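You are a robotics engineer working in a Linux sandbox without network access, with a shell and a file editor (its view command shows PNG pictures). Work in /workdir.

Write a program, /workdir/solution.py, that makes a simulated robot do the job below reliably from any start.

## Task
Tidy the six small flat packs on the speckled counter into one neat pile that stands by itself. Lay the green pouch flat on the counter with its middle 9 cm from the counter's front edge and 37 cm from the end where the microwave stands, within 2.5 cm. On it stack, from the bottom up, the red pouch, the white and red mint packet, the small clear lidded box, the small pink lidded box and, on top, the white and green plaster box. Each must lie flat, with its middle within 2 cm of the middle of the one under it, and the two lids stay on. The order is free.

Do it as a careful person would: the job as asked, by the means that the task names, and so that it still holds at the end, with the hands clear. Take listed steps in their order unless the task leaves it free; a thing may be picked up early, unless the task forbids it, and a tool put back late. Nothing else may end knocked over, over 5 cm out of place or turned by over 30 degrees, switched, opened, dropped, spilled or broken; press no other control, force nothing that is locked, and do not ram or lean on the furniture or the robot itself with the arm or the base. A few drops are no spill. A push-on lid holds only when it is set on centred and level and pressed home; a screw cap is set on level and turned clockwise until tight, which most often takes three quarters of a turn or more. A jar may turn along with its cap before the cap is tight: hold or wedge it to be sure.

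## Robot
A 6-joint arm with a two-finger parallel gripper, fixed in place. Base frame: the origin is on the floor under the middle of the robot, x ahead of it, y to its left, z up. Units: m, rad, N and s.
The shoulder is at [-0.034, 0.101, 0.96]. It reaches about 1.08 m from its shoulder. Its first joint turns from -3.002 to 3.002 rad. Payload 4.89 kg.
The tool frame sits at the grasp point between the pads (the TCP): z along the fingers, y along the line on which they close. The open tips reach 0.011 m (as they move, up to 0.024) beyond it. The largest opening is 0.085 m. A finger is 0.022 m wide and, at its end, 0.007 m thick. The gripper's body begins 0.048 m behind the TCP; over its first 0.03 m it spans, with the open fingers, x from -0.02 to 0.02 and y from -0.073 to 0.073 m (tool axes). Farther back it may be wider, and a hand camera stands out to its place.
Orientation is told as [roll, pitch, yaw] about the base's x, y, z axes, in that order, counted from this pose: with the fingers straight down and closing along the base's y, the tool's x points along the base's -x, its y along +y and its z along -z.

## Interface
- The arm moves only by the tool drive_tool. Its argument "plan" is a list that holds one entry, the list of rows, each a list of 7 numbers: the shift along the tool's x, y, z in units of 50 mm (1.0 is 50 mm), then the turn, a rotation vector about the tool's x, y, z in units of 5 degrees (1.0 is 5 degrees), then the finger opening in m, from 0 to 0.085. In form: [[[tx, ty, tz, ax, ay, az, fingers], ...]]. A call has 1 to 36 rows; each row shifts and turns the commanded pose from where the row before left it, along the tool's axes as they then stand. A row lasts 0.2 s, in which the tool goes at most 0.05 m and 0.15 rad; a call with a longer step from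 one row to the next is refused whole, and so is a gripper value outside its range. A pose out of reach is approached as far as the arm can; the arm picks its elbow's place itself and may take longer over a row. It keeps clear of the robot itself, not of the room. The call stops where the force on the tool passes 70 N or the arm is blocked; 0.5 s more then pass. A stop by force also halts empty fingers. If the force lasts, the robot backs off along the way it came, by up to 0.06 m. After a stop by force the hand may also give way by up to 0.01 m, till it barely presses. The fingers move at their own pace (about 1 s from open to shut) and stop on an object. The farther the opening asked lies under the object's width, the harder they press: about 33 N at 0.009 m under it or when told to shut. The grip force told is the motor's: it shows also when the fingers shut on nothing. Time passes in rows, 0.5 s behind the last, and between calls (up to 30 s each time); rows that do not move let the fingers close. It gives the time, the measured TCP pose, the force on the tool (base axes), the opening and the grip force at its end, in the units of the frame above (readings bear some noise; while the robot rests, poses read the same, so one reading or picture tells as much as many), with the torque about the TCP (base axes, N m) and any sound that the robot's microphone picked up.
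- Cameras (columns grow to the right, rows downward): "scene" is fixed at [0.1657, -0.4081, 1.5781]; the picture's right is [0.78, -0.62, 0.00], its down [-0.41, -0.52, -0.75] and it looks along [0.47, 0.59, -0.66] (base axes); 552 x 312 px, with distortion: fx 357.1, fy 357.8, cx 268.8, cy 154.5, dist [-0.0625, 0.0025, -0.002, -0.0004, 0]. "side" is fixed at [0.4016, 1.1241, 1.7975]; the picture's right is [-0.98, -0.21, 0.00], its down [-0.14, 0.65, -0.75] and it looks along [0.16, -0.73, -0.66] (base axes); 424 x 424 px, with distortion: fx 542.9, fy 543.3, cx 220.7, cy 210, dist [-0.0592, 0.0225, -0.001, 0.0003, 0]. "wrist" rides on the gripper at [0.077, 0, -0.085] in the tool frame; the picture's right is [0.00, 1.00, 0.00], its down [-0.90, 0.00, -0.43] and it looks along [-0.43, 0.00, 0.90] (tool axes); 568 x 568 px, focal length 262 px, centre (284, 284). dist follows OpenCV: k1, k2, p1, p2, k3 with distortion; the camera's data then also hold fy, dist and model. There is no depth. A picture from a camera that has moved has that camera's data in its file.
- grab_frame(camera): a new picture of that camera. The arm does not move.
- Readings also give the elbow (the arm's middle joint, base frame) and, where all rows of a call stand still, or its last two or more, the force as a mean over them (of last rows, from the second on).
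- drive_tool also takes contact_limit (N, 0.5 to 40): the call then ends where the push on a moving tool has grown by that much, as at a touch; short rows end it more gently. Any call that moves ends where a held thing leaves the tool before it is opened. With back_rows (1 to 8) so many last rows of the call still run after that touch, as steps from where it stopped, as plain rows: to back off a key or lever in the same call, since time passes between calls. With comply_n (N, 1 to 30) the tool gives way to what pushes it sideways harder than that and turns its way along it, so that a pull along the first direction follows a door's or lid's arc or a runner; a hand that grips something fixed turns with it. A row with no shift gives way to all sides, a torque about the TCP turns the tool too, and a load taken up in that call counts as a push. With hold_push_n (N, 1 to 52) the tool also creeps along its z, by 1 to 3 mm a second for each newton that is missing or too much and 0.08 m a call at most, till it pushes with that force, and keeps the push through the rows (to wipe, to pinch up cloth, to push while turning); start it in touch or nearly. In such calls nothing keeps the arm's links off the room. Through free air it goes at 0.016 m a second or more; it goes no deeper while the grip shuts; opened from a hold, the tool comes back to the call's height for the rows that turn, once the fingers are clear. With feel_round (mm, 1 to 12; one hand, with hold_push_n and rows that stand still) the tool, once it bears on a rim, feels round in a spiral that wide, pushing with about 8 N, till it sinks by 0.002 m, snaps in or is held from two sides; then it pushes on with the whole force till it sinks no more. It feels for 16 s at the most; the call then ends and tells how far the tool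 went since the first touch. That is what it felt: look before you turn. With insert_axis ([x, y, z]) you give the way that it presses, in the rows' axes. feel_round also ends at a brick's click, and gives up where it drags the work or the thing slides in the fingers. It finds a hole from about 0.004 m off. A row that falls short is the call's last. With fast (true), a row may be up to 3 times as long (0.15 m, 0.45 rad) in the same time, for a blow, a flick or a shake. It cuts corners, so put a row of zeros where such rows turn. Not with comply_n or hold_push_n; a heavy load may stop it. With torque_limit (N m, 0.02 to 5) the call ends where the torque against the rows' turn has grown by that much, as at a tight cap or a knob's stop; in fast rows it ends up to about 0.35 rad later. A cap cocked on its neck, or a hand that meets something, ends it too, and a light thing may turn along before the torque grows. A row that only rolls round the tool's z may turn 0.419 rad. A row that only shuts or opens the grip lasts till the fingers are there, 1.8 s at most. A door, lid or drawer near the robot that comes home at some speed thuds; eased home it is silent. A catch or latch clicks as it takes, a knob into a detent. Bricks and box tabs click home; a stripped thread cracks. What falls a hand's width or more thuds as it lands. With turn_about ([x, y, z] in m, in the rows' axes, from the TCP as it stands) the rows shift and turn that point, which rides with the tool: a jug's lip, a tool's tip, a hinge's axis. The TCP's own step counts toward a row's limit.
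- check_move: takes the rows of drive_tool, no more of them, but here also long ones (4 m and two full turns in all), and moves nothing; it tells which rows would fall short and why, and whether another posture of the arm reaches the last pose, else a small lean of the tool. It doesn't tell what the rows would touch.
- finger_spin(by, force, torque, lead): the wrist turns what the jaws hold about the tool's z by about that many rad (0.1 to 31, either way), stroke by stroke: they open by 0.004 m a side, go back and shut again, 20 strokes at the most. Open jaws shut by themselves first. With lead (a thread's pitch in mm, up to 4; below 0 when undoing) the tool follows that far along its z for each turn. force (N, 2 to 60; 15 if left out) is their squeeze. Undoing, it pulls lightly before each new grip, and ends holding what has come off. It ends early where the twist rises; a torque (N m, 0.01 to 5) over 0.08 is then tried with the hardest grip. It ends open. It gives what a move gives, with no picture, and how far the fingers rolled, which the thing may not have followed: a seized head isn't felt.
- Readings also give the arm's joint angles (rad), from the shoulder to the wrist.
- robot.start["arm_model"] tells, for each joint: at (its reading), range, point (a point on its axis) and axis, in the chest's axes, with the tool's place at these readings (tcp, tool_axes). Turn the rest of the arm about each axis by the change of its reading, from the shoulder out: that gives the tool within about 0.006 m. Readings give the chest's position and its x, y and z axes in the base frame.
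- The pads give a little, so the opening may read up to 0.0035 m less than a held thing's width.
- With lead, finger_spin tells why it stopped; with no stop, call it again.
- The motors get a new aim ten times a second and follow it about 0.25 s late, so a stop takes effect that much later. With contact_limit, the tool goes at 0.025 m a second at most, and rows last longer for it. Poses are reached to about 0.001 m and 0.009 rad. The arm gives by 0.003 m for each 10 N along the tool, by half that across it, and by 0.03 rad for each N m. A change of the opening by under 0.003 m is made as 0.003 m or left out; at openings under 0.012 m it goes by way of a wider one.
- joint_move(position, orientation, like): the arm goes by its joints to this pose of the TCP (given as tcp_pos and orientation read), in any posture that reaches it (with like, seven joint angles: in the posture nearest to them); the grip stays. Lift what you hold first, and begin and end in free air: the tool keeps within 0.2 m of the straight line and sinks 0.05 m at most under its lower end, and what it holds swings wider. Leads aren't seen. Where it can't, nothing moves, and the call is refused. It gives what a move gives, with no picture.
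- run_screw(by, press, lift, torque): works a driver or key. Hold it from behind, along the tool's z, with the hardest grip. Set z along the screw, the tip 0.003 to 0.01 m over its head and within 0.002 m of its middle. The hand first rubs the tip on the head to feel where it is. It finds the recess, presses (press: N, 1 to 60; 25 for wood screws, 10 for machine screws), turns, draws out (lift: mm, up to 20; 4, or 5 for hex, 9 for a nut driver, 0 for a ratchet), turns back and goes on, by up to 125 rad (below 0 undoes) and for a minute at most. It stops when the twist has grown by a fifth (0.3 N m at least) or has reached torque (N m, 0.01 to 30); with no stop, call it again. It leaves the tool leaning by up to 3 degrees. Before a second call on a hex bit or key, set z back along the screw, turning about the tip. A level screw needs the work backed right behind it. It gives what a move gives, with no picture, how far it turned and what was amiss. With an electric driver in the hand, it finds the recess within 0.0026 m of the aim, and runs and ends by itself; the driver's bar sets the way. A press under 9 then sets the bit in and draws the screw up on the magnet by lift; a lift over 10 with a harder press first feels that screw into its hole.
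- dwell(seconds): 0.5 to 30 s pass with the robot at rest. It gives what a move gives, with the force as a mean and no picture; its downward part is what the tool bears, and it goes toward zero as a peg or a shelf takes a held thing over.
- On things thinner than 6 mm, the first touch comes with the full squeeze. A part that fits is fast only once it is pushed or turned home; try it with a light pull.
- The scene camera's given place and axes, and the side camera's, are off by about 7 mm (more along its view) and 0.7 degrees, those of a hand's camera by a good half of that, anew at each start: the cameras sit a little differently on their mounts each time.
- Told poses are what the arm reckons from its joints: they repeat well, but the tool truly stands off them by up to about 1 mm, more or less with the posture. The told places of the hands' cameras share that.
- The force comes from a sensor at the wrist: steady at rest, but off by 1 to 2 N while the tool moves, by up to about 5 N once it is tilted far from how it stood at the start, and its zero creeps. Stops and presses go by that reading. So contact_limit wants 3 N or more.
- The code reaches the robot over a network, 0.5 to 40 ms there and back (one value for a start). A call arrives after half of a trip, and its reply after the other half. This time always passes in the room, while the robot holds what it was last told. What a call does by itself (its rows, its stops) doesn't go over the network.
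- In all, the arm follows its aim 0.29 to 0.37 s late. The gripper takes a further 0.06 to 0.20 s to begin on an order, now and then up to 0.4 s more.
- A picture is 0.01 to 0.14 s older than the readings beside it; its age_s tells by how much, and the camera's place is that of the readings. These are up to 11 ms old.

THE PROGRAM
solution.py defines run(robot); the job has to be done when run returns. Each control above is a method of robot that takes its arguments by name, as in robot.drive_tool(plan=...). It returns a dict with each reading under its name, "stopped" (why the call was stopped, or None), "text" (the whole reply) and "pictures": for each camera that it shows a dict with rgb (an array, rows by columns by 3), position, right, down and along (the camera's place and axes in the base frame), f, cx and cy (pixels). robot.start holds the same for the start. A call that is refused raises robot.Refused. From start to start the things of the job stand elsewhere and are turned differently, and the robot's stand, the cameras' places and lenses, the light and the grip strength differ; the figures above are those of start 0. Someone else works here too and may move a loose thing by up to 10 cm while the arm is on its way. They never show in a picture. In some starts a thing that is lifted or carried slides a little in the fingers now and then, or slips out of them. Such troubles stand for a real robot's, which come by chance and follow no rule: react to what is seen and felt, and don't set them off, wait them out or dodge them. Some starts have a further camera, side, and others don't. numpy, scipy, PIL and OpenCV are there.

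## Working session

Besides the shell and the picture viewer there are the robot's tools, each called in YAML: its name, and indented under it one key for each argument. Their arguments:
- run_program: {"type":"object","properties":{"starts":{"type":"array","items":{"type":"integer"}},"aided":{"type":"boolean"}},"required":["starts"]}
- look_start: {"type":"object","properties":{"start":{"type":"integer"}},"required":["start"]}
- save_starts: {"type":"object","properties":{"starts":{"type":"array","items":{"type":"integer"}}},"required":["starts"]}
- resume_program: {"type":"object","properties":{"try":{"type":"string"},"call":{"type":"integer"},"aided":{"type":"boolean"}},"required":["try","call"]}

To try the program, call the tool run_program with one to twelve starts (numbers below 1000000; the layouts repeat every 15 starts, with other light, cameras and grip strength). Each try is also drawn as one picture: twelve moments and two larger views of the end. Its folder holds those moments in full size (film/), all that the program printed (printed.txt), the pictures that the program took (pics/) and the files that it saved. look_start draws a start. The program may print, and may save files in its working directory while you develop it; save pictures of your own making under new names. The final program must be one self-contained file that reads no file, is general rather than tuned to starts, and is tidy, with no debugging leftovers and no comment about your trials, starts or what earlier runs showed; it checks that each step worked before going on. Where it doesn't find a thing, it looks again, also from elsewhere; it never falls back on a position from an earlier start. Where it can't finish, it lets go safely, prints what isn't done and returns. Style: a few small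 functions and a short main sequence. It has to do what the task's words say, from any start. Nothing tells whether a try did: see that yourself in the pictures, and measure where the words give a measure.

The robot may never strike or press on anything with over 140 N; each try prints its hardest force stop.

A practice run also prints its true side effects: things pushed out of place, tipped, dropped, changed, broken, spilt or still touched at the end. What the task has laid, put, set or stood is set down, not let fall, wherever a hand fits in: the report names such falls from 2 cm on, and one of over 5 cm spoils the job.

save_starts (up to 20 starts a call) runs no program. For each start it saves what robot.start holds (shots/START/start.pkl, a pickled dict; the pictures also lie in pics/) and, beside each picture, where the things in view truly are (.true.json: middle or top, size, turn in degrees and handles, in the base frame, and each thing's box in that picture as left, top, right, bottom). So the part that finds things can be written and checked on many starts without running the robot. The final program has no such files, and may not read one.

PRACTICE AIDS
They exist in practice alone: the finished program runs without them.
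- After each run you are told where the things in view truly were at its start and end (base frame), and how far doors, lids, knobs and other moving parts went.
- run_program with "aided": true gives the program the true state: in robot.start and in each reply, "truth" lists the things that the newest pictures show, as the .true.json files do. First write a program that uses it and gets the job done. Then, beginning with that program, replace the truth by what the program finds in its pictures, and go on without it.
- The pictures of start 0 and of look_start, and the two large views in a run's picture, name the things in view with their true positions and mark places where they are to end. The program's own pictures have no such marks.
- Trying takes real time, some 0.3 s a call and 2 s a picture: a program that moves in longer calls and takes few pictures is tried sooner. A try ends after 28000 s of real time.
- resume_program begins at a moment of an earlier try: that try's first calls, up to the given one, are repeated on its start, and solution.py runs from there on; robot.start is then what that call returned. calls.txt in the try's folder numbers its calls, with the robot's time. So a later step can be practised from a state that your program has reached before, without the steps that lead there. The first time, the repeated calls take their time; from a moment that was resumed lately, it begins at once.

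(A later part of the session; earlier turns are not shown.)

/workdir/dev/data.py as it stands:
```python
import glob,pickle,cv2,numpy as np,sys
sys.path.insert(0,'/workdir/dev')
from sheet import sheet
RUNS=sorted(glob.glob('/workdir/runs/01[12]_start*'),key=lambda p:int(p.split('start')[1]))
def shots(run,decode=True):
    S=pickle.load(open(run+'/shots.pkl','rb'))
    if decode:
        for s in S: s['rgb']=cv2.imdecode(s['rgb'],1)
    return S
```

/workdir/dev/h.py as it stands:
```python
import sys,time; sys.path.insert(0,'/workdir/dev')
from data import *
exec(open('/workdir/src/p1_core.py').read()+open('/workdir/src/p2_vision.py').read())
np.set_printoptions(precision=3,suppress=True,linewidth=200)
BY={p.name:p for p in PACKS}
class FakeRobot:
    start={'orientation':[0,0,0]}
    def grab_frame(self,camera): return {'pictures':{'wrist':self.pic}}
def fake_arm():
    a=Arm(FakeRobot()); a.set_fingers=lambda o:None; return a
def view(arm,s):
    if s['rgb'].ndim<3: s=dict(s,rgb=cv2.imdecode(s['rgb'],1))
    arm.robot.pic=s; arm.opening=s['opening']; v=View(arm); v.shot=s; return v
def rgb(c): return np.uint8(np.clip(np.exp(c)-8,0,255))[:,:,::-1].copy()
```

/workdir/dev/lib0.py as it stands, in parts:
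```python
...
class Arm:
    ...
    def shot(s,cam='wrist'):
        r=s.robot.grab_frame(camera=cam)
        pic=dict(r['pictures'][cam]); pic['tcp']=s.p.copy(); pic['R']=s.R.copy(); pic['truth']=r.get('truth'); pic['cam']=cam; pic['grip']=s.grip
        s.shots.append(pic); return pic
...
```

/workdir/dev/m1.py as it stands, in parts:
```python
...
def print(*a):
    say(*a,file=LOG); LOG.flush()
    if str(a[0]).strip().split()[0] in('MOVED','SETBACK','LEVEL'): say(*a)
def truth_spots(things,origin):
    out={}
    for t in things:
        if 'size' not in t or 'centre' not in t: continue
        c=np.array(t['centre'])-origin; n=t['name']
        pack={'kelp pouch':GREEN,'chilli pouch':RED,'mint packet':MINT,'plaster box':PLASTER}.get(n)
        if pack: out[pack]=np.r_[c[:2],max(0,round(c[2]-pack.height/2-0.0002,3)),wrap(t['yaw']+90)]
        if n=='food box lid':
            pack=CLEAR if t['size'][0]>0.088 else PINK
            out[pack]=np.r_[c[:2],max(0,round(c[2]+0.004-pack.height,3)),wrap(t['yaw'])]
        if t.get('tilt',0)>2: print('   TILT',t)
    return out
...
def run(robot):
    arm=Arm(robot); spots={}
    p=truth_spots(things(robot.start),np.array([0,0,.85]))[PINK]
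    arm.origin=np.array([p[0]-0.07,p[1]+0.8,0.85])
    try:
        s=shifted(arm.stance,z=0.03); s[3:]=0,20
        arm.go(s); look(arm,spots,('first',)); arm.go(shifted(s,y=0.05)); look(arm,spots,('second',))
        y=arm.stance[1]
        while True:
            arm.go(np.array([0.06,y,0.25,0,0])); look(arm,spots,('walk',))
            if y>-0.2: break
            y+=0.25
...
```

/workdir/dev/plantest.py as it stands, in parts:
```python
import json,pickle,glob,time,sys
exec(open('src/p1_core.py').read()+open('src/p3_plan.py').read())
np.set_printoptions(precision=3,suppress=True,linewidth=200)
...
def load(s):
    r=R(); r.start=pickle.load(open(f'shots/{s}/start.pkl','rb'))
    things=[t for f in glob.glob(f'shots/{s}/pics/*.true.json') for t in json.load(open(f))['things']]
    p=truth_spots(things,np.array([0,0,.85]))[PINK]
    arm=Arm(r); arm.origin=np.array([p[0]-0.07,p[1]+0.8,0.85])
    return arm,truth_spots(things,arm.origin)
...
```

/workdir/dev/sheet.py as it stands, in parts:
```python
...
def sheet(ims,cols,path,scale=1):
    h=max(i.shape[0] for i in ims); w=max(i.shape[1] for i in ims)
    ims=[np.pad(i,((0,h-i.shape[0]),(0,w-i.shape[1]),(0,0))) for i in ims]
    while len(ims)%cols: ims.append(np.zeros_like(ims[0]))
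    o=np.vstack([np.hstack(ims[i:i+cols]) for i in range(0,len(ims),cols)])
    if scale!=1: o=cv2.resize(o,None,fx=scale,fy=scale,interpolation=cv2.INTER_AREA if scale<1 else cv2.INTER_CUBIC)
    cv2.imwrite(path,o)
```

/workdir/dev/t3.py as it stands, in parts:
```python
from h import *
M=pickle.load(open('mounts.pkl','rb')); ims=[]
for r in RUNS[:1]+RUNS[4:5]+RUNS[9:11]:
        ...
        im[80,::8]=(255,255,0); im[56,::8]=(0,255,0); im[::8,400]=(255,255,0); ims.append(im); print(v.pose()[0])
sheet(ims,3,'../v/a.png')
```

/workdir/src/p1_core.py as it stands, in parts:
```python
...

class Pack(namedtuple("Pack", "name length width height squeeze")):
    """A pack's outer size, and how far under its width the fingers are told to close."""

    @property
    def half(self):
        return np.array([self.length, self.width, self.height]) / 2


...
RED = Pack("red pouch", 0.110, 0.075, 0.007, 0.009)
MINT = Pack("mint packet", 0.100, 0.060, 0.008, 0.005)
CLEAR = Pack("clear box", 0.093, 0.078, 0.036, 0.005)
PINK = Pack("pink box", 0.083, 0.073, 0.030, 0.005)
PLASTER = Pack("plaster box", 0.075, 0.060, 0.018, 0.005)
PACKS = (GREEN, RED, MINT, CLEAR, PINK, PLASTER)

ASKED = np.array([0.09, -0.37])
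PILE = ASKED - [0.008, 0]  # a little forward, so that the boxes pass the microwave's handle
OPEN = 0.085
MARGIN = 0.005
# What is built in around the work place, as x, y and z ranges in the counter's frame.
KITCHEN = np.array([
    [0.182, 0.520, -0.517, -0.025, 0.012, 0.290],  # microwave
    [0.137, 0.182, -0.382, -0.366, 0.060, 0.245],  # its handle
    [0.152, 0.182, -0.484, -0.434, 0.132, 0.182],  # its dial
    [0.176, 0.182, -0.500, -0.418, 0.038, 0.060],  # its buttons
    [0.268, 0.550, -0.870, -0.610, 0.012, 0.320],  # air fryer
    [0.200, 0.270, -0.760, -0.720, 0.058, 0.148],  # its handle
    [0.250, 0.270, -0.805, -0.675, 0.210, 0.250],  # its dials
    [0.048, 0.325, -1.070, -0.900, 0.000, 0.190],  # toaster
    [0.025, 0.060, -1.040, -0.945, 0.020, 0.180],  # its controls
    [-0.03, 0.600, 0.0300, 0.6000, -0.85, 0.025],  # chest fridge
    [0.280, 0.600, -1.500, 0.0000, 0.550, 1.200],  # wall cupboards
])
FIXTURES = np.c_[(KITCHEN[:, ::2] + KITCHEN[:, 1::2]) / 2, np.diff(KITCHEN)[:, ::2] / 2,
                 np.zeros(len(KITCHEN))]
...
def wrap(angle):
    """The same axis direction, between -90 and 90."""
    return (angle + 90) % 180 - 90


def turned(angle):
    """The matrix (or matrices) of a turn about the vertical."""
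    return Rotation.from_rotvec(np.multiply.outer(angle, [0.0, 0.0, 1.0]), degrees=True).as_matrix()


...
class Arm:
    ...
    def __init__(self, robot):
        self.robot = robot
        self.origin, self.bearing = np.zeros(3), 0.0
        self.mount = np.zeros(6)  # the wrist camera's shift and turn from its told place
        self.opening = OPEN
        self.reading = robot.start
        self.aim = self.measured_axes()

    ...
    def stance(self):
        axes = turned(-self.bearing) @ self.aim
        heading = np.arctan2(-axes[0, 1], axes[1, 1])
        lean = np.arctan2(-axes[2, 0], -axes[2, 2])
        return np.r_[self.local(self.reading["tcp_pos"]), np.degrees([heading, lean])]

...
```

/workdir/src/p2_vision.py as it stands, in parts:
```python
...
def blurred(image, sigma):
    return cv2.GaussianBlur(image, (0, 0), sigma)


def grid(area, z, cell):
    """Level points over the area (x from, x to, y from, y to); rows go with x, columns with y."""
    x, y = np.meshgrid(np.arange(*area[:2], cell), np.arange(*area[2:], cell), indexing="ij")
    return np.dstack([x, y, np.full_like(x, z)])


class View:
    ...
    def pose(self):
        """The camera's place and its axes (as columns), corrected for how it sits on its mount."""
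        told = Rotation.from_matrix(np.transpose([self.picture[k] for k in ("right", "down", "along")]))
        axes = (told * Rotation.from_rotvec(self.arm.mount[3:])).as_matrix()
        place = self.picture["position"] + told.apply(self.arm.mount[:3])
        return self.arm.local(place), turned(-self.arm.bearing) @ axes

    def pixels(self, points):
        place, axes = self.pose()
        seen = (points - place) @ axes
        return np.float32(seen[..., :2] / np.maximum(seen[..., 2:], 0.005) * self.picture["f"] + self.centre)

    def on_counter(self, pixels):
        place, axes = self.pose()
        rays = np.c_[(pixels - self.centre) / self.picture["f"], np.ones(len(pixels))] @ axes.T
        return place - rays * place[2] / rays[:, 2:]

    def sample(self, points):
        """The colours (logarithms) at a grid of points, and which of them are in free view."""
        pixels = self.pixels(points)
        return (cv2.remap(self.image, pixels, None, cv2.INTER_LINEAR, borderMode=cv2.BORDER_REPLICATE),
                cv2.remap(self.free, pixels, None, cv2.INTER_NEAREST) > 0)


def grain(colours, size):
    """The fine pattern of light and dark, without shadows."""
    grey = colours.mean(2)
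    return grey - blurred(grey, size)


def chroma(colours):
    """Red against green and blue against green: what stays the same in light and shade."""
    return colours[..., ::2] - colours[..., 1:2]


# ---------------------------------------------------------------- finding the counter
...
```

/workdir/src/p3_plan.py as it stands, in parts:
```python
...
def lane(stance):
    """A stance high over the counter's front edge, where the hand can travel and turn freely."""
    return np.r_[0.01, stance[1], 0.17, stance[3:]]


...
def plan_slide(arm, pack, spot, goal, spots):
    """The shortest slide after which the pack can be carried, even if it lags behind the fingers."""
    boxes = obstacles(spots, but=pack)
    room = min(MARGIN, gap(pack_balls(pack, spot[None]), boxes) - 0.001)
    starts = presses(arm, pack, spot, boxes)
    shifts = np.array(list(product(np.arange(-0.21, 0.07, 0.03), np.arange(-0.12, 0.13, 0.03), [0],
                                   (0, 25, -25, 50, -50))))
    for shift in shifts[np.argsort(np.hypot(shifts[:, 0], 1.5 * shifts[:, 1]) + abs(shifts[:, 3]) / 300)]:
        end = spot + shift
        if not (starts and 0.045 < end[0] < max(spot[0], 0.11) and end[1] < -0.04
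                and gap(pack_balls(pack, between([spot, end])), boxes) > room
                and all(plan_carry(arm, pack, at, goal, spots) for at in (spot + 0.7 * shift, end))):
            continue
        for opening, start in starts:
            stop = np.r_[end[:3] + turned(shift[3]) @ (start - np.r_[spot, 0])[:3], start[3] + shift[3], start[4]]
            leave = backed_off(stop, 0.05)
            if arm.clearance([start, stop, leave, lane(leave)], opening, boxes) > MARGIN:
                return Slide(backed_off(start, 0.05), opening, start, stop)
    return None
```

View /workdir/v/a.png

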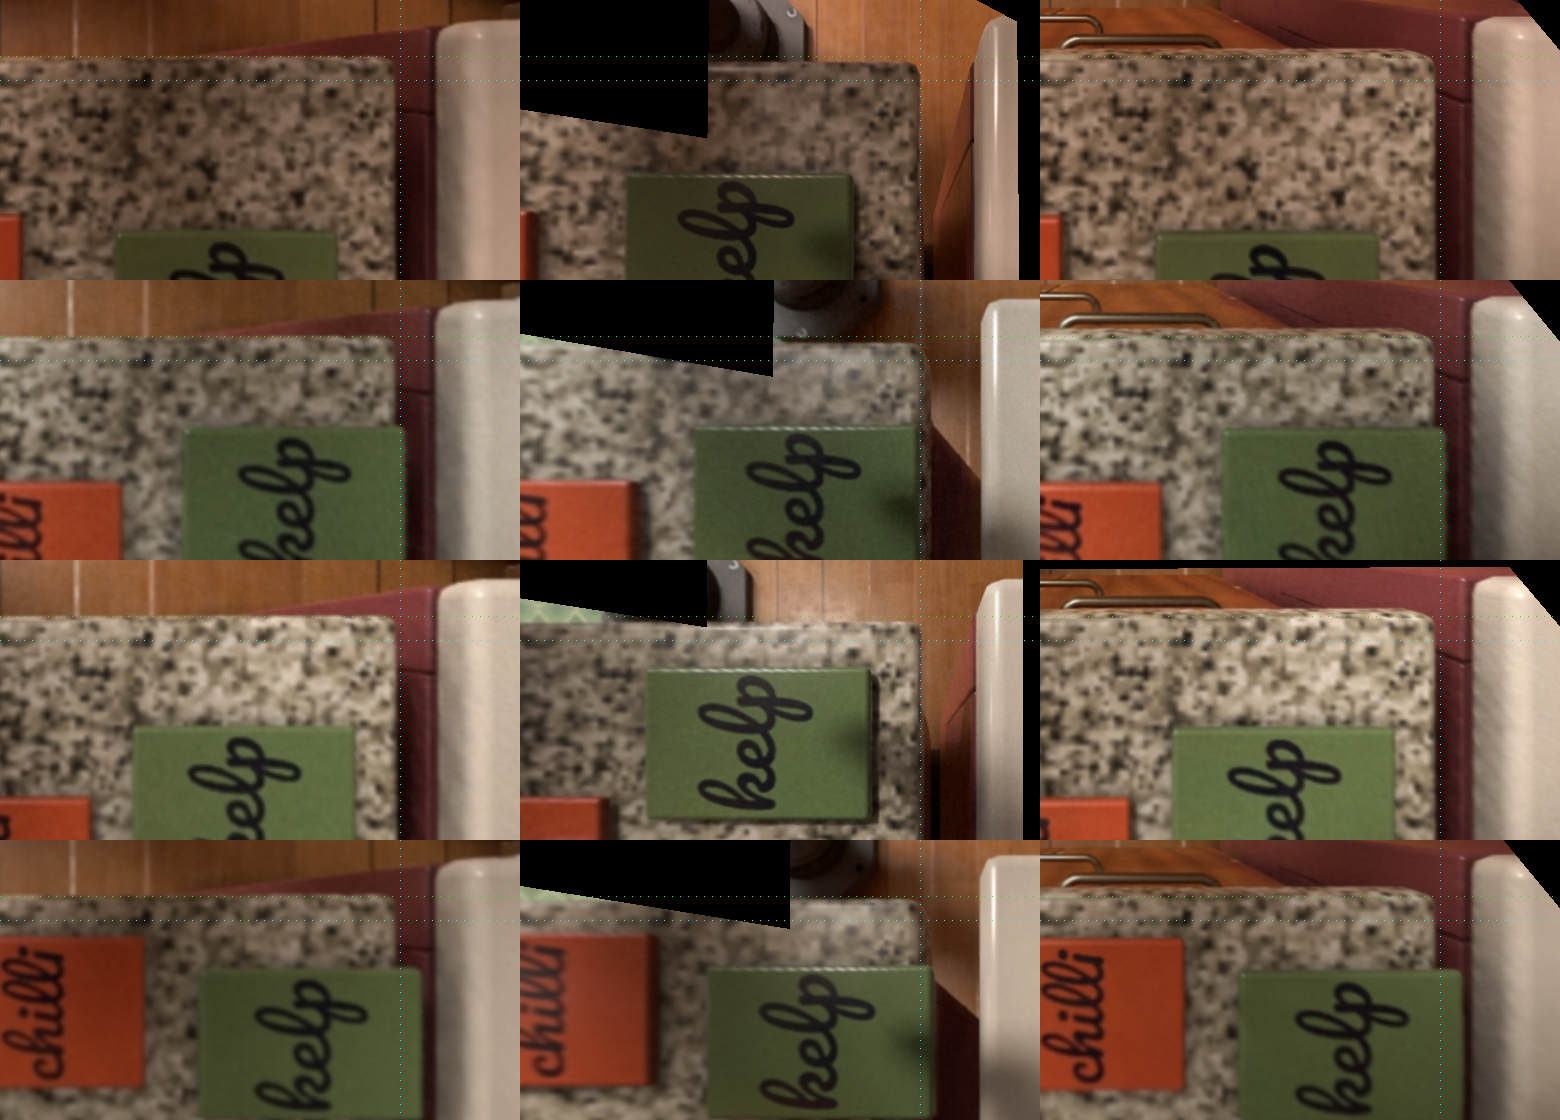

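```bash
cd /workdir && python - <<'E'
import re
s=open('src/p1_core.py').read()
a=s.index('KITCHEN = np.array(['); b=s.index('FIXTURES =')
s=s[:a]+'''KITCHEN = np.array([
    [0.194, 0.532, -0.517, -0.025, 0.012, 0.290],  # microwave
    [0.149, 0.194, -0.382, -0.366, 0.060, 0.245],  # its handle
    [0.164, 0.194, -0.484, -0.434, 0.132, 0.182],  # its dial
    [0.188, 0.194, -0.500, -0.418, 0.038, 0.060],  # its buttons
    [0.280, 0.562, -0.870, -0.610, 0.012, 0.320],  # air fryer
    [0.212, 0.282, -0.760, -0.720, 0.058, 0.148],  # its handle
    [0.262, 0.282, -0.805, -0.675, 0.210, 0.250],  # its dials
    [0.060, 0.337, -1.070, -0.900, 0.000, 0.190],  # toaster
    [0.037, 0.072, -1.040, -0.945, 0.020, 0.180],  # its controls
    [-0.02, 0.612, 0.0300, 0.6000, -0.85, 0.025],  # chest fridge
    [0.292, 0.612, -1.500, 0.0000, 0.550, 1.200],  # wall cupboards
])
'''+s[b:]
s=s.replace('''ASKED = np.array([0.09, -0.37])
PILE = ASKED - [0.008, 0]  # a little forward, so that the boxes pass the microwave's handle
''','''PILE = np.array([0.09, -0.37])
''')
open('src/p1_core.py','w').write(s)
s=open('src/p3_plan.py').read()
s=s.replace("np.r_[0.01, stance[1], 0.17","np.r_[0.02, stance[1], 0.17").replace("0.045 < end[0] < max(spot[0], 0.11)","0.055 < end[0] < max(spot[0], 0.12)")
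open('src/p3_plan.py','w').write(s)
s=open('dev/data.py').read()
s=s.replace("    if decode:","""    if int(run.split('/')[-1][:3])<=12:
        for s in S:
            s['origin']=s['origin']-[0.012,0,0]; s['stance'][0]+=0.012; s['truth']={k:v+[0.012,0,0,0] for k,v in s['truth'].items()}
    if decode:""")
open('dev/data.py','w').write(s)
for f in('dev/plantest.py','dev/m1.py'):
    s=open(f).read().replace("p[0]-0.07,","p[0]-0.082,"); open(f,'w').write(s)
E
cd dev && cat > t4.py <<'E'
from h import *
M=pickle.load(open('mounts.pkl','rb'))
def inner(pack,spot,k=0.85):
    u,v=np.meshgrid(np.arange(-pack.length/2*k,pack.length/2*k,0.001),np.arange(-pack.width/2*k,pack.width/2*k,0.001),indexing='ij')
    return spot[:3]+np.dstack([u,v,0*u+pack.height])@turned(spot[3]).T
for r in RUNS:
    if r not in M: continue
    S=shots(r,False); arm=fake_arm(); arm.origin=S[0]['origin'].copy(); arm.mount=M[r][0]
    V=[view(arm,s) for s in S if s['tag'][0]=='survey'][:4]
    c,ok=V[1].sample(grid((0.005,0.18,-0.42,-0.31),0,0.001)); ch=blurred(chroma(c),2); tint=np.median(ch[ok],0)
    line=f"{r[-7:]} tint{tint.round(2)} sd{ch[ok].std(0).round(3)} "
    for p in PACKS:
        t=S[0]['truth'].get(p.name)
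        if t is None: t=[s['truth'][p.name] for s in S if p.name in s['truth']][0]
        v=min(V,key=lambda v:abs(v.pose()[0][1]-t[1])); c,ok=v.sample(inner(p,t)); ch=blurred(chroma(c),1)[ok]-tint
        if p is MINT: line+=f" M{np.median(ch,0).round(2)}{np.median(ch[ch[:,0]>0.4],0).round(2)}{(ch[:,0]>0.3).mean():.2f}"
        elif p is PLASTER: line+=f" P{np.median(ch,0).round(2)}{np.percentile(ch[:,0],[2,10,97]).round(2)}"
        else: line+=f" {p.name[0]}{np.median(ch,0).round(2)}"
    print(re.sub(r' +',' ',line).replace('0.','.'))
E
sed -i '1a import re' t4.py; python t4.py
```

```text
_start0 tint[ .19 -.2 ] sd[.015 .021] g[-.19 -.29] r[ .74 -.36] M[ .1 -.01][ .73 -.22].37 c[-.06 .04] p[.38 .39] P[-.04 .04][-.19 -.12 .09]
_start2 tint[ .14 -.22] sd[.012 .019] g[-.17 -.29] r[ .74 -.36] M[.03 .03][ .69 -.19].34 c[-.06 .07] p[.44 .42] P[-.04 .04][-.26 -.15 .09]
_start3 tint[ .13 -.18] sd[.014 .021] g[-.18 -.26] r[ .69 -.28] M[.05 .04][ .67 -.15].33 c[-.06 .04] p[.39 .39] P[-.05 .04][-.19 -.13 .06]
_start4 tint[ .12 -.16] sd[.014 .02 ] g[-.19 -.29] r[ .74 -.36] M[.08 .01][ .73 -.21].36 c[-.06 .07] p[.44 .41] P[-.05 .04][-.3 -.13 .08]
_start5 tint[ .08 -.15] sd[.013 .02 ] g[-.18 -.29] r[ .74 -.36] M[.04 .04][ .54 -.04].25 c[-.05 .04] p[.43 .39] P[-.03 .03][-.27 -.11 .07]
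_start6 tint[ .11 -.15] sd[.015 .021] g[-.18 -.29] r[ .72 -.36] M[ .1 -.02][ .67 -.16].35 c[-.06 .06] p[.28 .37] P[-.03 . ][-.15 -.1 .09]
_start8 tint[ .14 -.2 ] sd[.014 .022] g[-.18 -.28] r[ .73 -.34] M[.08 .01][ .8 -.27].36 c[-.06 .05] p[.43 .41] P[-.05 .04][-.29 -.21 .08]
_start9 tint[ .13 -.15] sd[.012 .018] g[-.19 -.29] r[ .69 -.28] M[.04 .03][ .74 -.2 ].35 c[-.06 .07] p[.45 .42] P[-.03 .04][-.33 -.15 .09]
start10 tint[ .12 -.18] sd[.013 .02 ] g[-.22 -.27] r[ .74 -.35] M[.06 .02][ .6 -.09].31 c[-.06 .07] p[.46 .41] P[-.04 .03][-.28 -.12 .07]
start11 tint[ .12 -.18] sd[.013 .019] g[-.19 -.29] r[ .76 -.38] M[.06 .01][ .65 -.14].32 c[-.05 .04] p[.43 .4 ] P[-.03 .03][-.15 -.09 .08]
start12 tint[ .13 -.19] sd[.014 .021] g[-.17 -.26] r[ .74 -.36] M[ .1 -. ][ .78 -.25].39 c[-.06 .07] p[.42 .4 ] P[-.04 .04][-.23 -.17 .09]
start13 tint[ .14 -.21] sd[.017 .024] g[-.18 -.28] r[ .74 -.36] M[.06 .02][ .74 -.22].37 c[-.05 .06] p[.36 .39] P[-.04 .03][-.26 -.15 .09]
start14 tint[ .11 -.17] sd[.014 .021] g[-.18 -.29] r[ .74 -.35] M[ .1 -.01][ .75 -.23].37 c[-.06 .04] p[.38 .38] P[-.05 .04][-.22 -.14 .08]
start16 tint[ .17 -.21] sd[.015 .02 ] g[-.19 -.28] r[ .73 -.35] M[.07 .03][ .57 -.09].30 c[-.06 .07] p[.43 .41] P[-.03 .01][-.22 -.11 .09]
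```

```bash
cd /workdir/dev && cat > t5.py <<'E'
from h import *
M=pickle.load(open('mounts.pkl','rb')); ims=[]
for r in [RUNS[i] for i in(0,1,4,9,10,13)]:
    S=shots(r,False); arm=fake_arm(); arm.origin=S[0]['origin'].copy(); arm.mount=M[r][0]
    V=[view(arm,s) for s in S if s['tag'][0]=='survey'][:4]
    c,ok=V[1].sample(grid((0.005,0.18,-0.42,-0.31),0,0.001)); ch=blurred(chroma(c),2); tint=np.median(ch[ok],0)
    c,ok=V[2].sample(grid((-0.02,0.32,-0.9,-0.35),0.015,0.001)); ch=blurred(chroma(c),1.5)-tint
    ims.append(rgb(c)*ok[...,None])
    ims.append(np.uint8(np.clip(128+np.dstack([ch[...,1],0*ch[...,0],ch[...,0]])*900,0,255))*ok[...,None])
    g=np.sqrt(blurred(grain(c,3)**2,2.5)); ims.append(np.uint8(np.clip(g*1500,0,255))[...,None].repeat(3,2)*ok[...,None])
sheet(ims,3,'../v/a.png',0.95)
E
python t5.py
```

```text
(no output)
```

View /workdir/v/a.png

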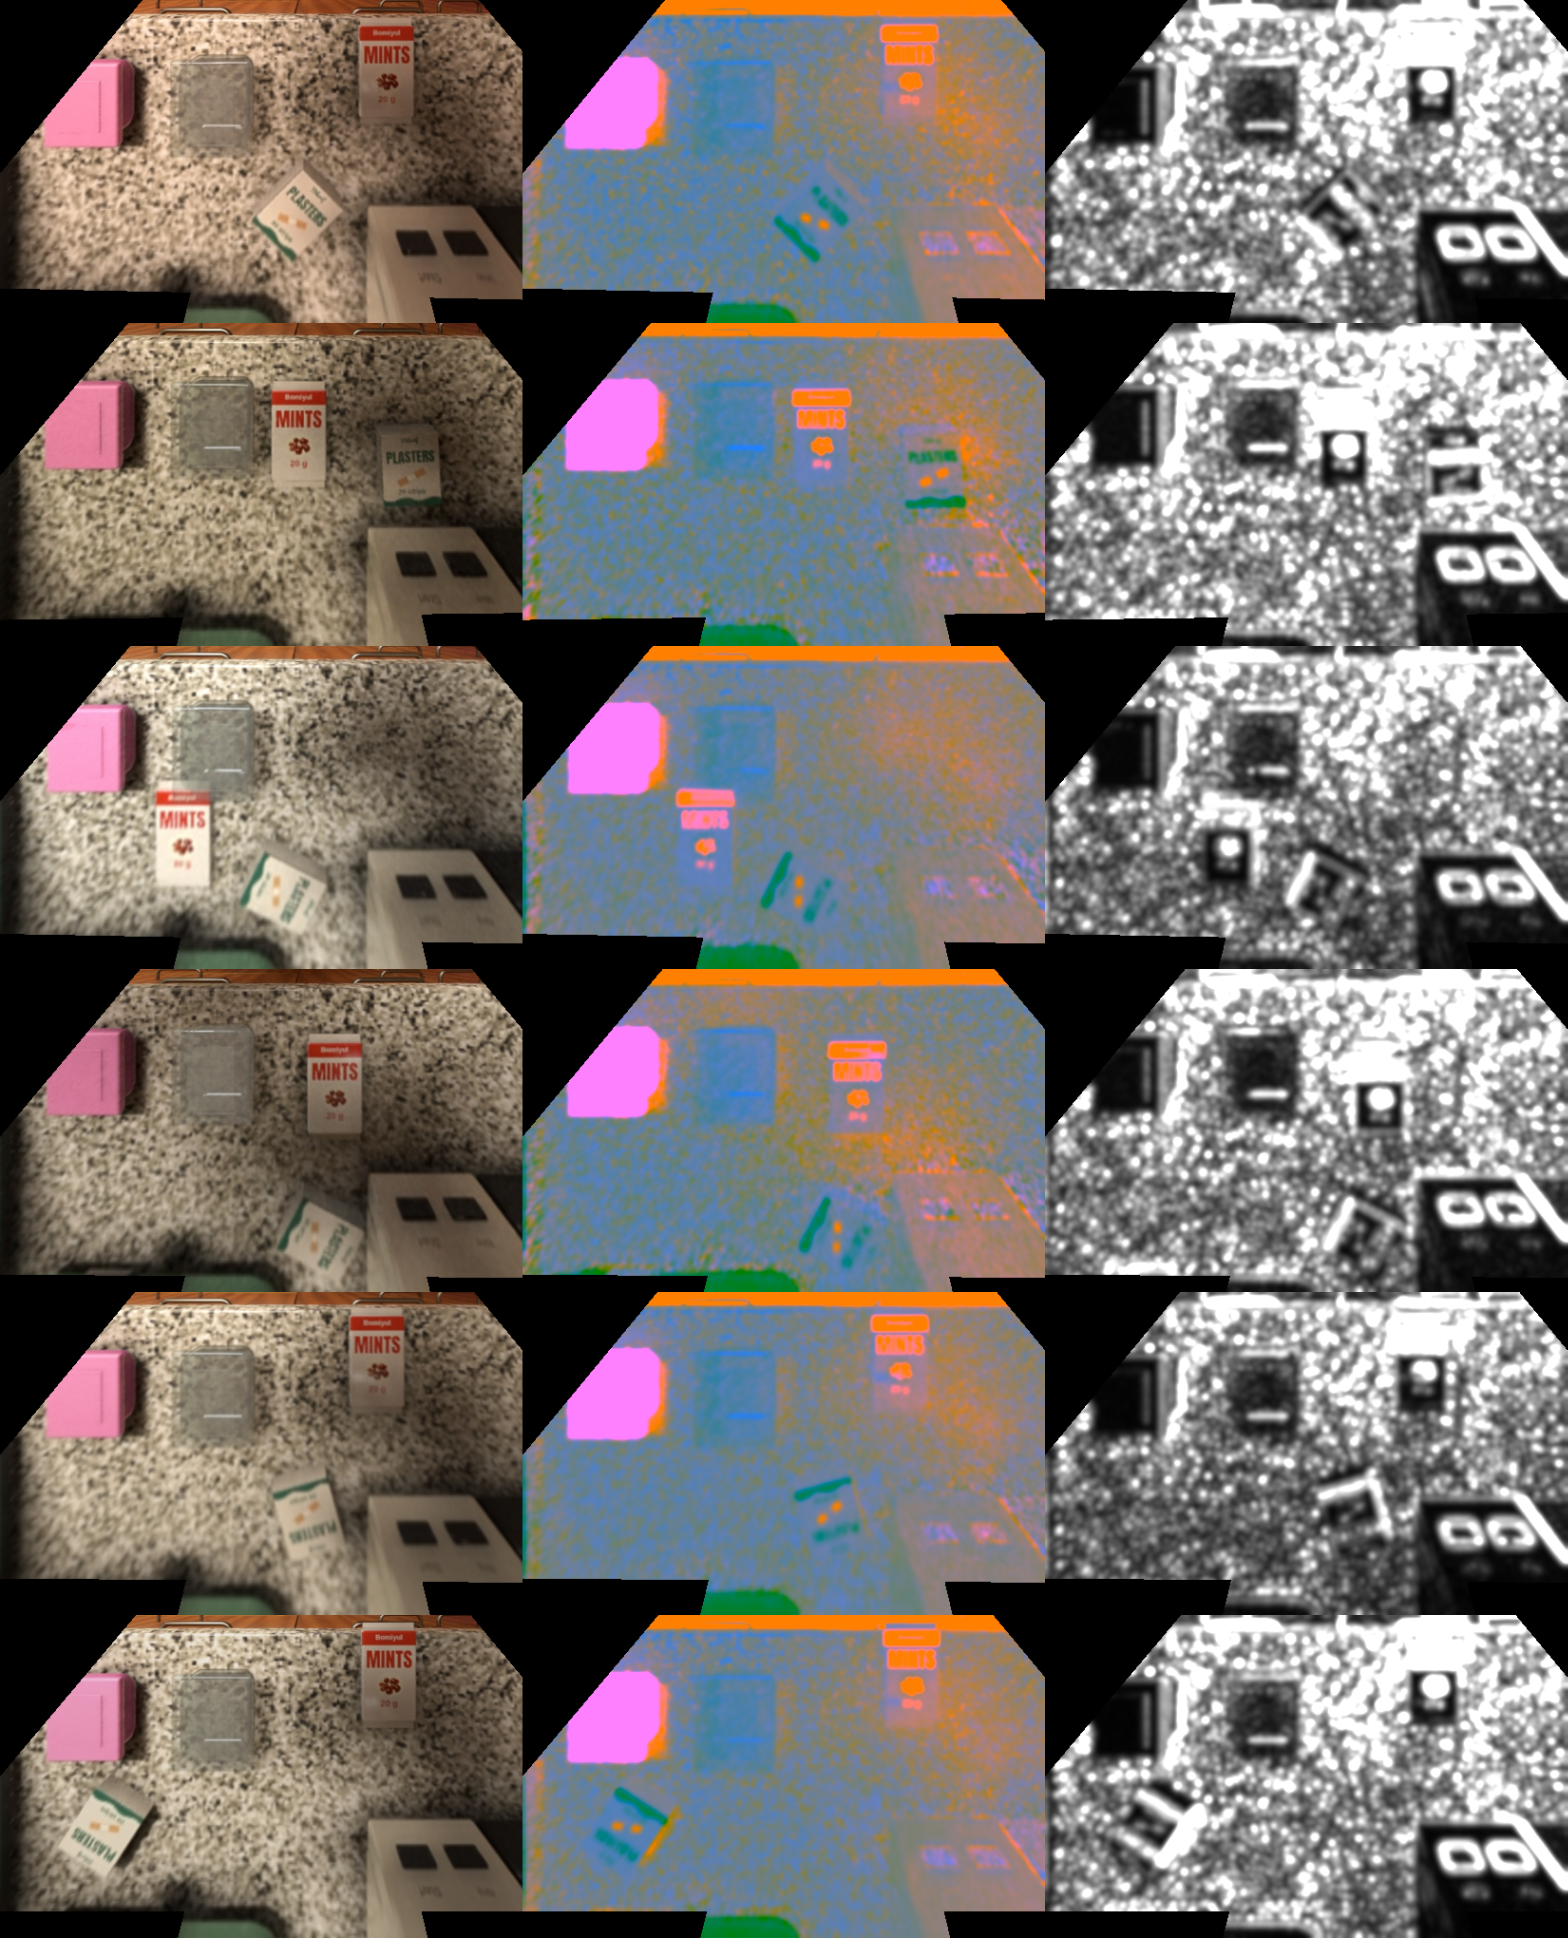

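```bash
cd /workdir/dev && cat > t6.py <<'E'
from h import *
M=pickle.load(open('mounts.pkl','rb')); ims=[]
acc={}
for r in RUNS:
    if r not in M: continue
    S=shots(r,False); arm=fake_arm(); arm.origin=S[0]['origin'].copy(); arm.mount=M[r][0]
    for p,name,tag in((MINT,'mint packet','hover'),(PLASTER,'plaster box','hover'),(CLEAR,0,'hover'),(PINK,0,'hover'),(CLEAR,0,'placed'),(RED,'chilli pouch','hover')):
        s=[s for s in S if s['tag']==(tag,p.name)][-1]; t=s['truth'][p.name].copy()
        if name: t[3]=[x['yaw'] for x in s['things'] if x['name']==name][0]+90
        v=view(arm,s); g=grid((-0.065,0.065,-0.055,0.055),p.height,0.00025)
        c,ok=v.sample(t[:3]+g@turned(t[3]).T); acc.setdefault((p,tag),[]).append(c)
for (p,tag),L in acc.items():
    c=np.mean(L,0); im=rgb(c+0.3)
    for k in range(-60,61,10): im[260+4*k,:12]=(255,255,0); cv2.putText(im,str(k),(14,264+4*k),0,0.4,(255,255,0))
    for k in range(-50,51,10): im[:12,220+4*k]=(255,255,0)
    for a in(-1,1):
        for b in(-1,1): cv2.circle(im,(int(220+a*p.width*2000),int(260+b*p.length*2000)),2,(255,0,0),-1)
    ims.append(im)
sheet(ims,3,'../v/a.png')
E
python t6.py
```

```text
(no output)
```

View /workdir/v/a.png

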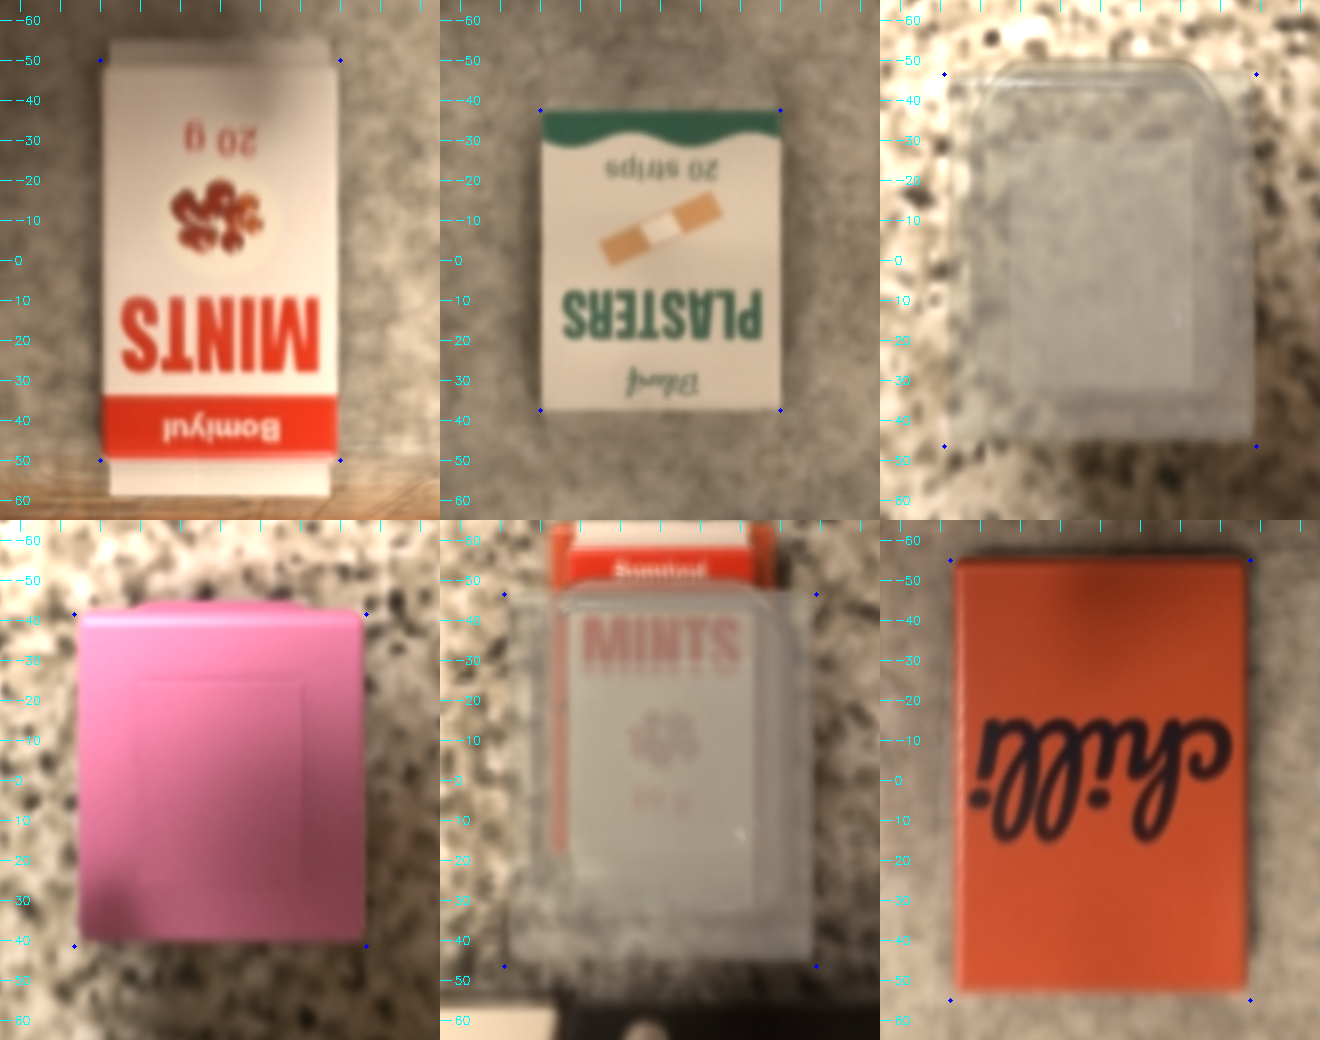

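```bash
cd /workdir && python - <<'E'
s=open('src/p1_core.py').read()
a=s.index('class Pack('); b=s.index('PACKS =')
s=s[:a]+'''class Pack(namedtuple("Pack", "name length width height squeeze colour marks", defaults=(None, None))):
    """A pack's outer size, how far under its width the fingers close, and what it looks like.

    The colour is the chroma by which it differs from the counter. A white pack bears it only in
    its printed marks: (from and to along its length, width, strength).
    """

    @property
    def half(self):
        return np.array([self.length, self.width, self.height]) / 2


GREEN = Pack("green pouch", 0.110, 0.075, 0.007, 0.009, (-0.18, -0.28))
RED = Pack("red pouch", 0.110, 0.075, 0.007, 0.009, (0.74, -0.35))
MINT = Pack("mint packet", 0.100, 0.060, 0.008, 0.005, (0.7, -0.2),
            ((0.034, 0.05, 0.06, 1), (0.009, 0.028, 0.05, 0.8), (-0.02, -0.002, 0.022, 0.7)))
CLEAR = Pack("clear box", 0.093, 0.078, 0.036, 0.005)
PINK = Pack("pink box", 0.083, 0.073, 0.030, 0.005, (0.42, 0.4))
PLASTER = Pack("plaster box", 0.075, 0.060, 0.018, 0.005, (-0.2, 0.0),
               ((-0.0375, -0.03, 0.06, 1), (0.007, 0.02, 0.05, 0.6)))
'''+s[b:]
s=s.replace("""  # the wrist camera's shift and turn from its told place
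""","""  # the wrist camera's shift and turn from its told place
        self.tint = np.zeros(2)  # the counter's chroma in that camera
""")
open('src/p1_core.py','w').write(s)
s=open('src/p2_vision.py').read()
s=s.replace('''    def sample(self, points):
        """The colours (logarithms) at a grid of points, and which of them are in free view."""
        pixels = self.pixels(points)
        return (cv2.remap(self.image, pixels, None, cv2.INTER_LINEAR, borderMode=cv2.BORDER_REPLICATE),
                cv2.remap(self.free, pixels, None, cv2.INTER_NEAREST) > 0)
''','''    def sample(self, points):
        """The colours (logarithms) at a grid of points, and which of them are in free view."""
        pixels = self.pixels(points)
        return (cv2.remap(self.image, pixels, None, cv2.INTER_LINEAR, borderMode=cv2.BORDER_REPLICATE),
                cv2.remap(self.free, pixels, None, cv2.INTER_NEAREST) > 0)

    def keep_to_counter(self):
        """Leave out the pixels that show the appliances or what lies beyond the counter."""
        place, axes = self.pose()
        rays = np.float32(self.rays(np.indices(self.free.shape[::-1]).T[::2, ::2]))
        ground = place - rays * place[2] / np.minimum(rays[..., 2:], -0.01)
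        keep = (ground[..., 0] > 0.002) & (ground[..., 1] < -0.002)
        for box in KITCHEN:
            ends = (np.float32(box.reshape(3, 2).T + [[-0.003], [0.003]] - place)[:, None, None]) / rays
            keep &= np.maximum(ends.min(0).max(-1), 0) > ends.max(0).min(-1)
        self.free &= cv2.resize(np.uint8(keep), self.free.shape[::-1], interpolation=cv2.INTER_NEAREST)
        return self
''')
s=s.replace('''    def on_counter(self, pixels):
        place, axes = self.pose()
        rays = np.c_[(pixels - self.centre) / self.picture["f"], np.ones(len(pixels))] @ axes.T
        return place - rays * place[2] / rays[:, 2:]
''','''    def rays(self, pixels):
        return np.insert((pixels - self.centre) / self.picture["f"], 2, 1, axis=-1) @ self.pose()[1].T

    def on_counter(self, pixels):
        place, rays = self.pose()[0], self.rays(pixels)
        return place - rays * place[2] / np.minimum(rays[..., 2:], -0.01)
''')
s=s.replace('''        place, axes = self.pose()
        rays = np.float32(self.rays(np.indices(self.free.shape[::-1]).T[::2, ::2]))
        ground = place - rays * place[2] / np.minimum(rays[..., 2:], -0.01)
''','''        pixels = np.indices(self.free.shape[::-1]).T[::2, ::2]
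        place, rays, ground = self.pose()[0], np.float32(self.rays(pixels)), self.on_counter(pixels)
''')
s+='''

# ---------------------------------------------------------------- finding the packs

def local_mean(values, weights, sigma):
    weights = np.float32(weights).reshape(weights.shape + (1,) * (values.ndim - 2))
    return blurred(values * weights, sigma) / (blurred(weights, sigma).reshape(weights.shape) + 1e-4)


def likeness(pack, view, points, cell):
    """How much each point of a grid looks like the pack, from 0 to 1, and which are in view."""
    colours, seen = view.sample(points)
    hue = blurred(chroma(colours), 0.001 / cell) - view.arm.tint
    plain = seen & (np.linalg.norm(hue, axis=2) < 0.15)
    hue -= local_mean(hue, plain, 0.015 / cell)
    if pack.colour:
        match = 1.6 - 2 * np.linalg.norm(hue - pack.colour, axis=2) / np.linalg.norm(pack.colour)
    else:
        rough = np.sqrt(local_mean(grain(colours, 0.004 / cell) ** 2, seen, 0.002 / cell))
        match = 2 - 2.5 * rough / (local_mean(rough, plain, 0.04 / cell) + 1e-4) - 3 * np.maximum(np.linalg.norm(hue, axis=2) - 0.2, 0)
    return np.clip(match, 0, 1), seen


def pattern(pack, direction, cell):
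    """The likeness that the pack would show, and the area in which that is expected."""
    size = int(0.075 / cell)
    u, v = (np.indices((2 * size + 1,) * 2).T - size).dot(turned(direction)[:2, :2] * cell).T

    def patch(start, end, width):
        inside = np.minimum(np.minimum(u - start, end - u), width / 2 - abs(v))
        return np.clip(0.5 + inside / (2 * cell), 0, 1)

    marks = pack.marks or [(-pack.length / 2, pack.length / 2, pack.width, 1)]
    rim = pack.length / 2 + 0.006
    return sum(mark[3] * patch(*mark[:3]) for mark in marks), patch(-rim, rim, pack.width + 0.012)


def best_match(pack, views, area, z, directions, cell):
    """The spot at height z in the area that fits the views best, and a score of up to 1."""
    reach = int(0.075 / cell) * cell
    points = grid(np.add(area, [-reach, reach + cell] * 2), z + pack.height * (1 if pack.marks else 0.8), cell)
    total, weight = 0, 1e-9
    for view in views:
        match, seen = likeness(pack, view, points, cell)
        nearness = seen / np.linalg.norm(points - view.pose()[0], axis=2) ** 6
        total, weight = total + match * nearness, weight + nearness
    match = total / weight
    shown = np.float32(np.dstack([2 * match, -0.5 * (weight > 1), -0.5 * match ** 2]))
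    found = []
    for direction in directions:
        expected, within = pattern(pack, direction, cell)
        scores = cv2.matchTemplate(shown, np.float32(np.dstack([expected, expected ** 2, within])), cv2.TM_CCORR)
        _, score, _, (column, row) = cv2.minMaxLoc(scores / (expected ** 2).sum())
        found.append((score, area[0] + row * cell, area[2] + column * cell, z, direction))
    return np.array(max(found)[1:]), max(found)[0]


def locate(pack, views, z=0.0, area=(0, 0.33, -0.95, 0)):
    """Search the area coarsely, then finely round the best place: the spot and its score."""
    spot, _ = best_match(pack, views, area, z, range(0, 360 if pack.marks else 180, 6), 0.003)
    area = np.repeat(spot[:2], 2) + [-0.006, 0.006] * 2
    return best_match(pack, views, area, z, spot[3] + np.arange(-6, 7), 0.001)
'''
open('src/p2_vision.py','w').write(s)
E
cd dev && cat > t7.py <<'E'
from h import *
M=pickle.load(open('mounts.pkl','rb'))
def setup(r):
    S=shots(r,False); arm=fake_arm(); arm.origin=S[0]['origin'].copy(); arm.mount=M[r][0]
    V=[view(arm,s).keep_to_counter() for s in [s for s in S if s['tag'][0]=='survey'][:4]]
    c,ok=V[1].sample(grid((0.005,0.18,-0.6,-0.1),0,0.002)); arm.tint=np.median(blurred(chroma(c),1)[ok],0)
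    T={}
    for v in V: T.update(v.shot['truth'])
    return S,arm,V,T
def err(spot,t):
    d=(spot-t)[:3]@turned(t[3]); return np.r_[d[:2]*1000,wrap(spot[3]-t[3])]
if __name__=='__main__':
  for r in RUNS:
    if r not in M: continue
    t0=time.time(); S,arm,V,T=setup(r); line=r[-7:]
    for p in PACKS:
        spot,sc=locate(p,V); e=err(spot,T[p.name]); line+=f" | {sc:.2f} {e[0]:5.1f}{e[1]:5.1f}{e[2]:4.0f}"
    print(line,round(time.time()-t0,1))
E
python t7.py
```

```text
_start0 | 0.33  -0.0  0.0  -1 | 0.96  -0.0  0.0   0 | 0.64 102.0218.0  -4 | 0.67   2.0  1.0  -2 | 0.98   3.0 -1.0   0 | 0.44   0.7 -0.7   1 3.4
_start2 | 0.36  -0.0 -2.0   1 | 0.93  -1.0 -1.0   0 | 0.64 -62.0303.0  33 | 0.62   2.0  1.0   1 | 0.98   1.0  0.0   0 | 0.25   0.0  0.0   0 3.3
_start3 | 0.33  -0.0  0.0   0 | 0.93  -1.0  0.0   0 | 0.65  26.0413.0 -86 | 0.63   1.0  1.0  -2 | 0.98   3.0  0.0   0 | 0.25   0.6  0.8   1 3.2
_start4 | 0.00 635.0261.0   5 | 0.94  -1.0 -0.0   0 | 0.65  45.0356.0  85 | 0.64   2.0  3.0  -4 | 0.98   2.0  0.0   0 | 0.25  -0.3  1.0   1 3.2
_start5 | 0.00 -11.0 26.0 -27 | 0.96  -1.0 -1.0   0 | 0.64 -71.0583.0  86 | 0.65   1.0  1.0   1 | 0.99   1.0  0.0   0 | 0.15  -0.9  1.8   1 3.2
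_start6 | 0.01  -0.0  0.0   0 | 0.94  -0.0  0.0   0 | 0.62   4.0198.0  25 | 0.67   1.0  0.0  -2 | 0.90   2.0  0.0   0 | 0.16  -0.5  0.9   1 3.2
_start8 | 0.02  -0.0  1.0   0 | 0.91  -0.0  0.0   0 | 0.66  71.0308.0  -2 | 0.67   3.0  1.0  -2 | 0.98   3.0 -1.0   0 | 0.39  21.6  4.2   1 3.2
_start9 | 0.01  17.0-18.0  89 | 0.93  -0.0 -1.0   0 | 0.65  84.0428.0  88 | 0.64   0.0  1.0  -2 | 0.98   2.0 -1.0   0 | 0.35  -0.0  1.0   1 3.2
start10 | 0.22  -0.0 -1.0  -1 | 0.94  -1.0 -2.0   0 | 0.64  23.0402.0  88 | 0.72   0.0  2.0  -1 | 0.99   2.0  0.0   0 | 0.14  -0.5  0.9   0 3.2
start11 | 0.00 287.0185.0  19 | 0.95  -0.0 -1.0   0 | 0.67 -47.0290.0   5 | 0.64   0.0  2.0  -2 | 0.98   1.0  0.0   0 | 0.30  -1.4  2.5   2 3.1
start12 | 0.07  18.0 25.0  89 | 0.96  -1.0  0.0   0 | 0.64  96.0335.0  88 | 0.66   2.0  2.0  -2 | 0.98   3.0  0.0   0 | 0.36  21.0  2.0   0 3.1
start13 | 0.21   1.0  0.0  -1 | 0.93  -1.0 -1.0   0 | 0.64  87.0298.0  -3 | 0.65   2.0  1.0  -2 | 0.98   2.0  0.0   0 | 0.42  -0.0  0.0   1 3.2
start14 | 0.17  -0.0 -1.0   0 | 0.95  -1.0 -1.0   0 | 0.67 138.0272.0   5 | 0.65   1.0  1.0  -1 | 0.98   1.0  0.0   0 | 0.25 -20.7  4.4  -1 3.3
start16 | 0.36  -1.0 -1.0   0 | 0.94  -2.0  0.0   1 | 0.63 -54.0199.0  24 | 0.64   2.0  2.0  -2 | 0.98   2.0  1.0   0 | 0.23  -0.8  1.8   1 3.1
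```

```bash
cd /workdir && python - <<'E'
s=open('src/p2_vision.py').read()
a=s.index('def local_mean'); b=s.index('def pattern')
s=s[:a]+'''def local_mean(values, weights, sigma, doubt=1e-4):
    """The mean of the weighted values near each point; it tends to 0 where weights are under doubt."""
    if values.ndim == 3:
        return np.dstack([local_mean(layer, weights, sigma, doubt) for layer in cv2.split(values)])
    return blurred(values * weights, sigma) / (blurred(np.float32(weights), sigma) + doubt)


def likeness(pack, view, points, cell):
    """How much each point of a grid looks like the pack, from 0 to 1, and which are in view."""
    colours, seen = view.sample(points)
    hue = blurred(chroma(colours), 0.001 / cell) - view.arm.tint
    plain = seen & (np.linalg.norm(hue, axis=2) < 0.15)
    hue -= local_mean(hue, plain, 0.015 / cell, doubt=0.2)
    if pack.colour:
        relative = (hue @ [1, 1j]) / complex(*pack.colour)
        match = 2 * (relative.real - 1.5 * abs(relative.imag)).clip(max=1) - 0.2
    else:
        rough = np.sqrt(local_mean(grain(colours, 0.004 / cell) ** 2, seen, 0.002 / cell))
        match = 2 - 2.5 * rough / (local_mean(rough, plain, 0.04 / cell) + 1e-4) - 3 * np.maximum(np.linalg.norm(hue, axis=2) - 0.2, 0)
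    return np.clip(match, 0, 1), seen


'''+s[b:]
open('src/p2_vision.py','w').write(s)
s=open('src/p1_core.py').read()
s=s.replace("(-0.2, 0.0),","(-0.15, -0.01),")
open('src/p1_core.py','w').write(s)
E
cd dev && cat > t8.py <<'E'
from t7 import *
ims=[]
for r in [RUNS[i] for i in(1,4,9,10)]:
    S,arm,V,T=setup(r)
    for p in (GREEN,MINT,PLASTER,CLEAR):
        pts=grid((-0.03,0.33,-0.92,0.05),p.height,0.002); total,weight=0,1e-9
        for v in V:
            m,seen=likeness(p,v,pts,0.002); n=seen/np.linalg.norm(pts-v.pose()[0],axis=2)**6; total,weight=total+m*n,weight+n
        im=np.uint8(255*total/weight)[...,None].repeat(3,2); im[weight<1]=(90,0,0); ims.append(im)
sheet(ims,4,'../v/a.png')
E
python t8.py
```

```text
(no output)
```

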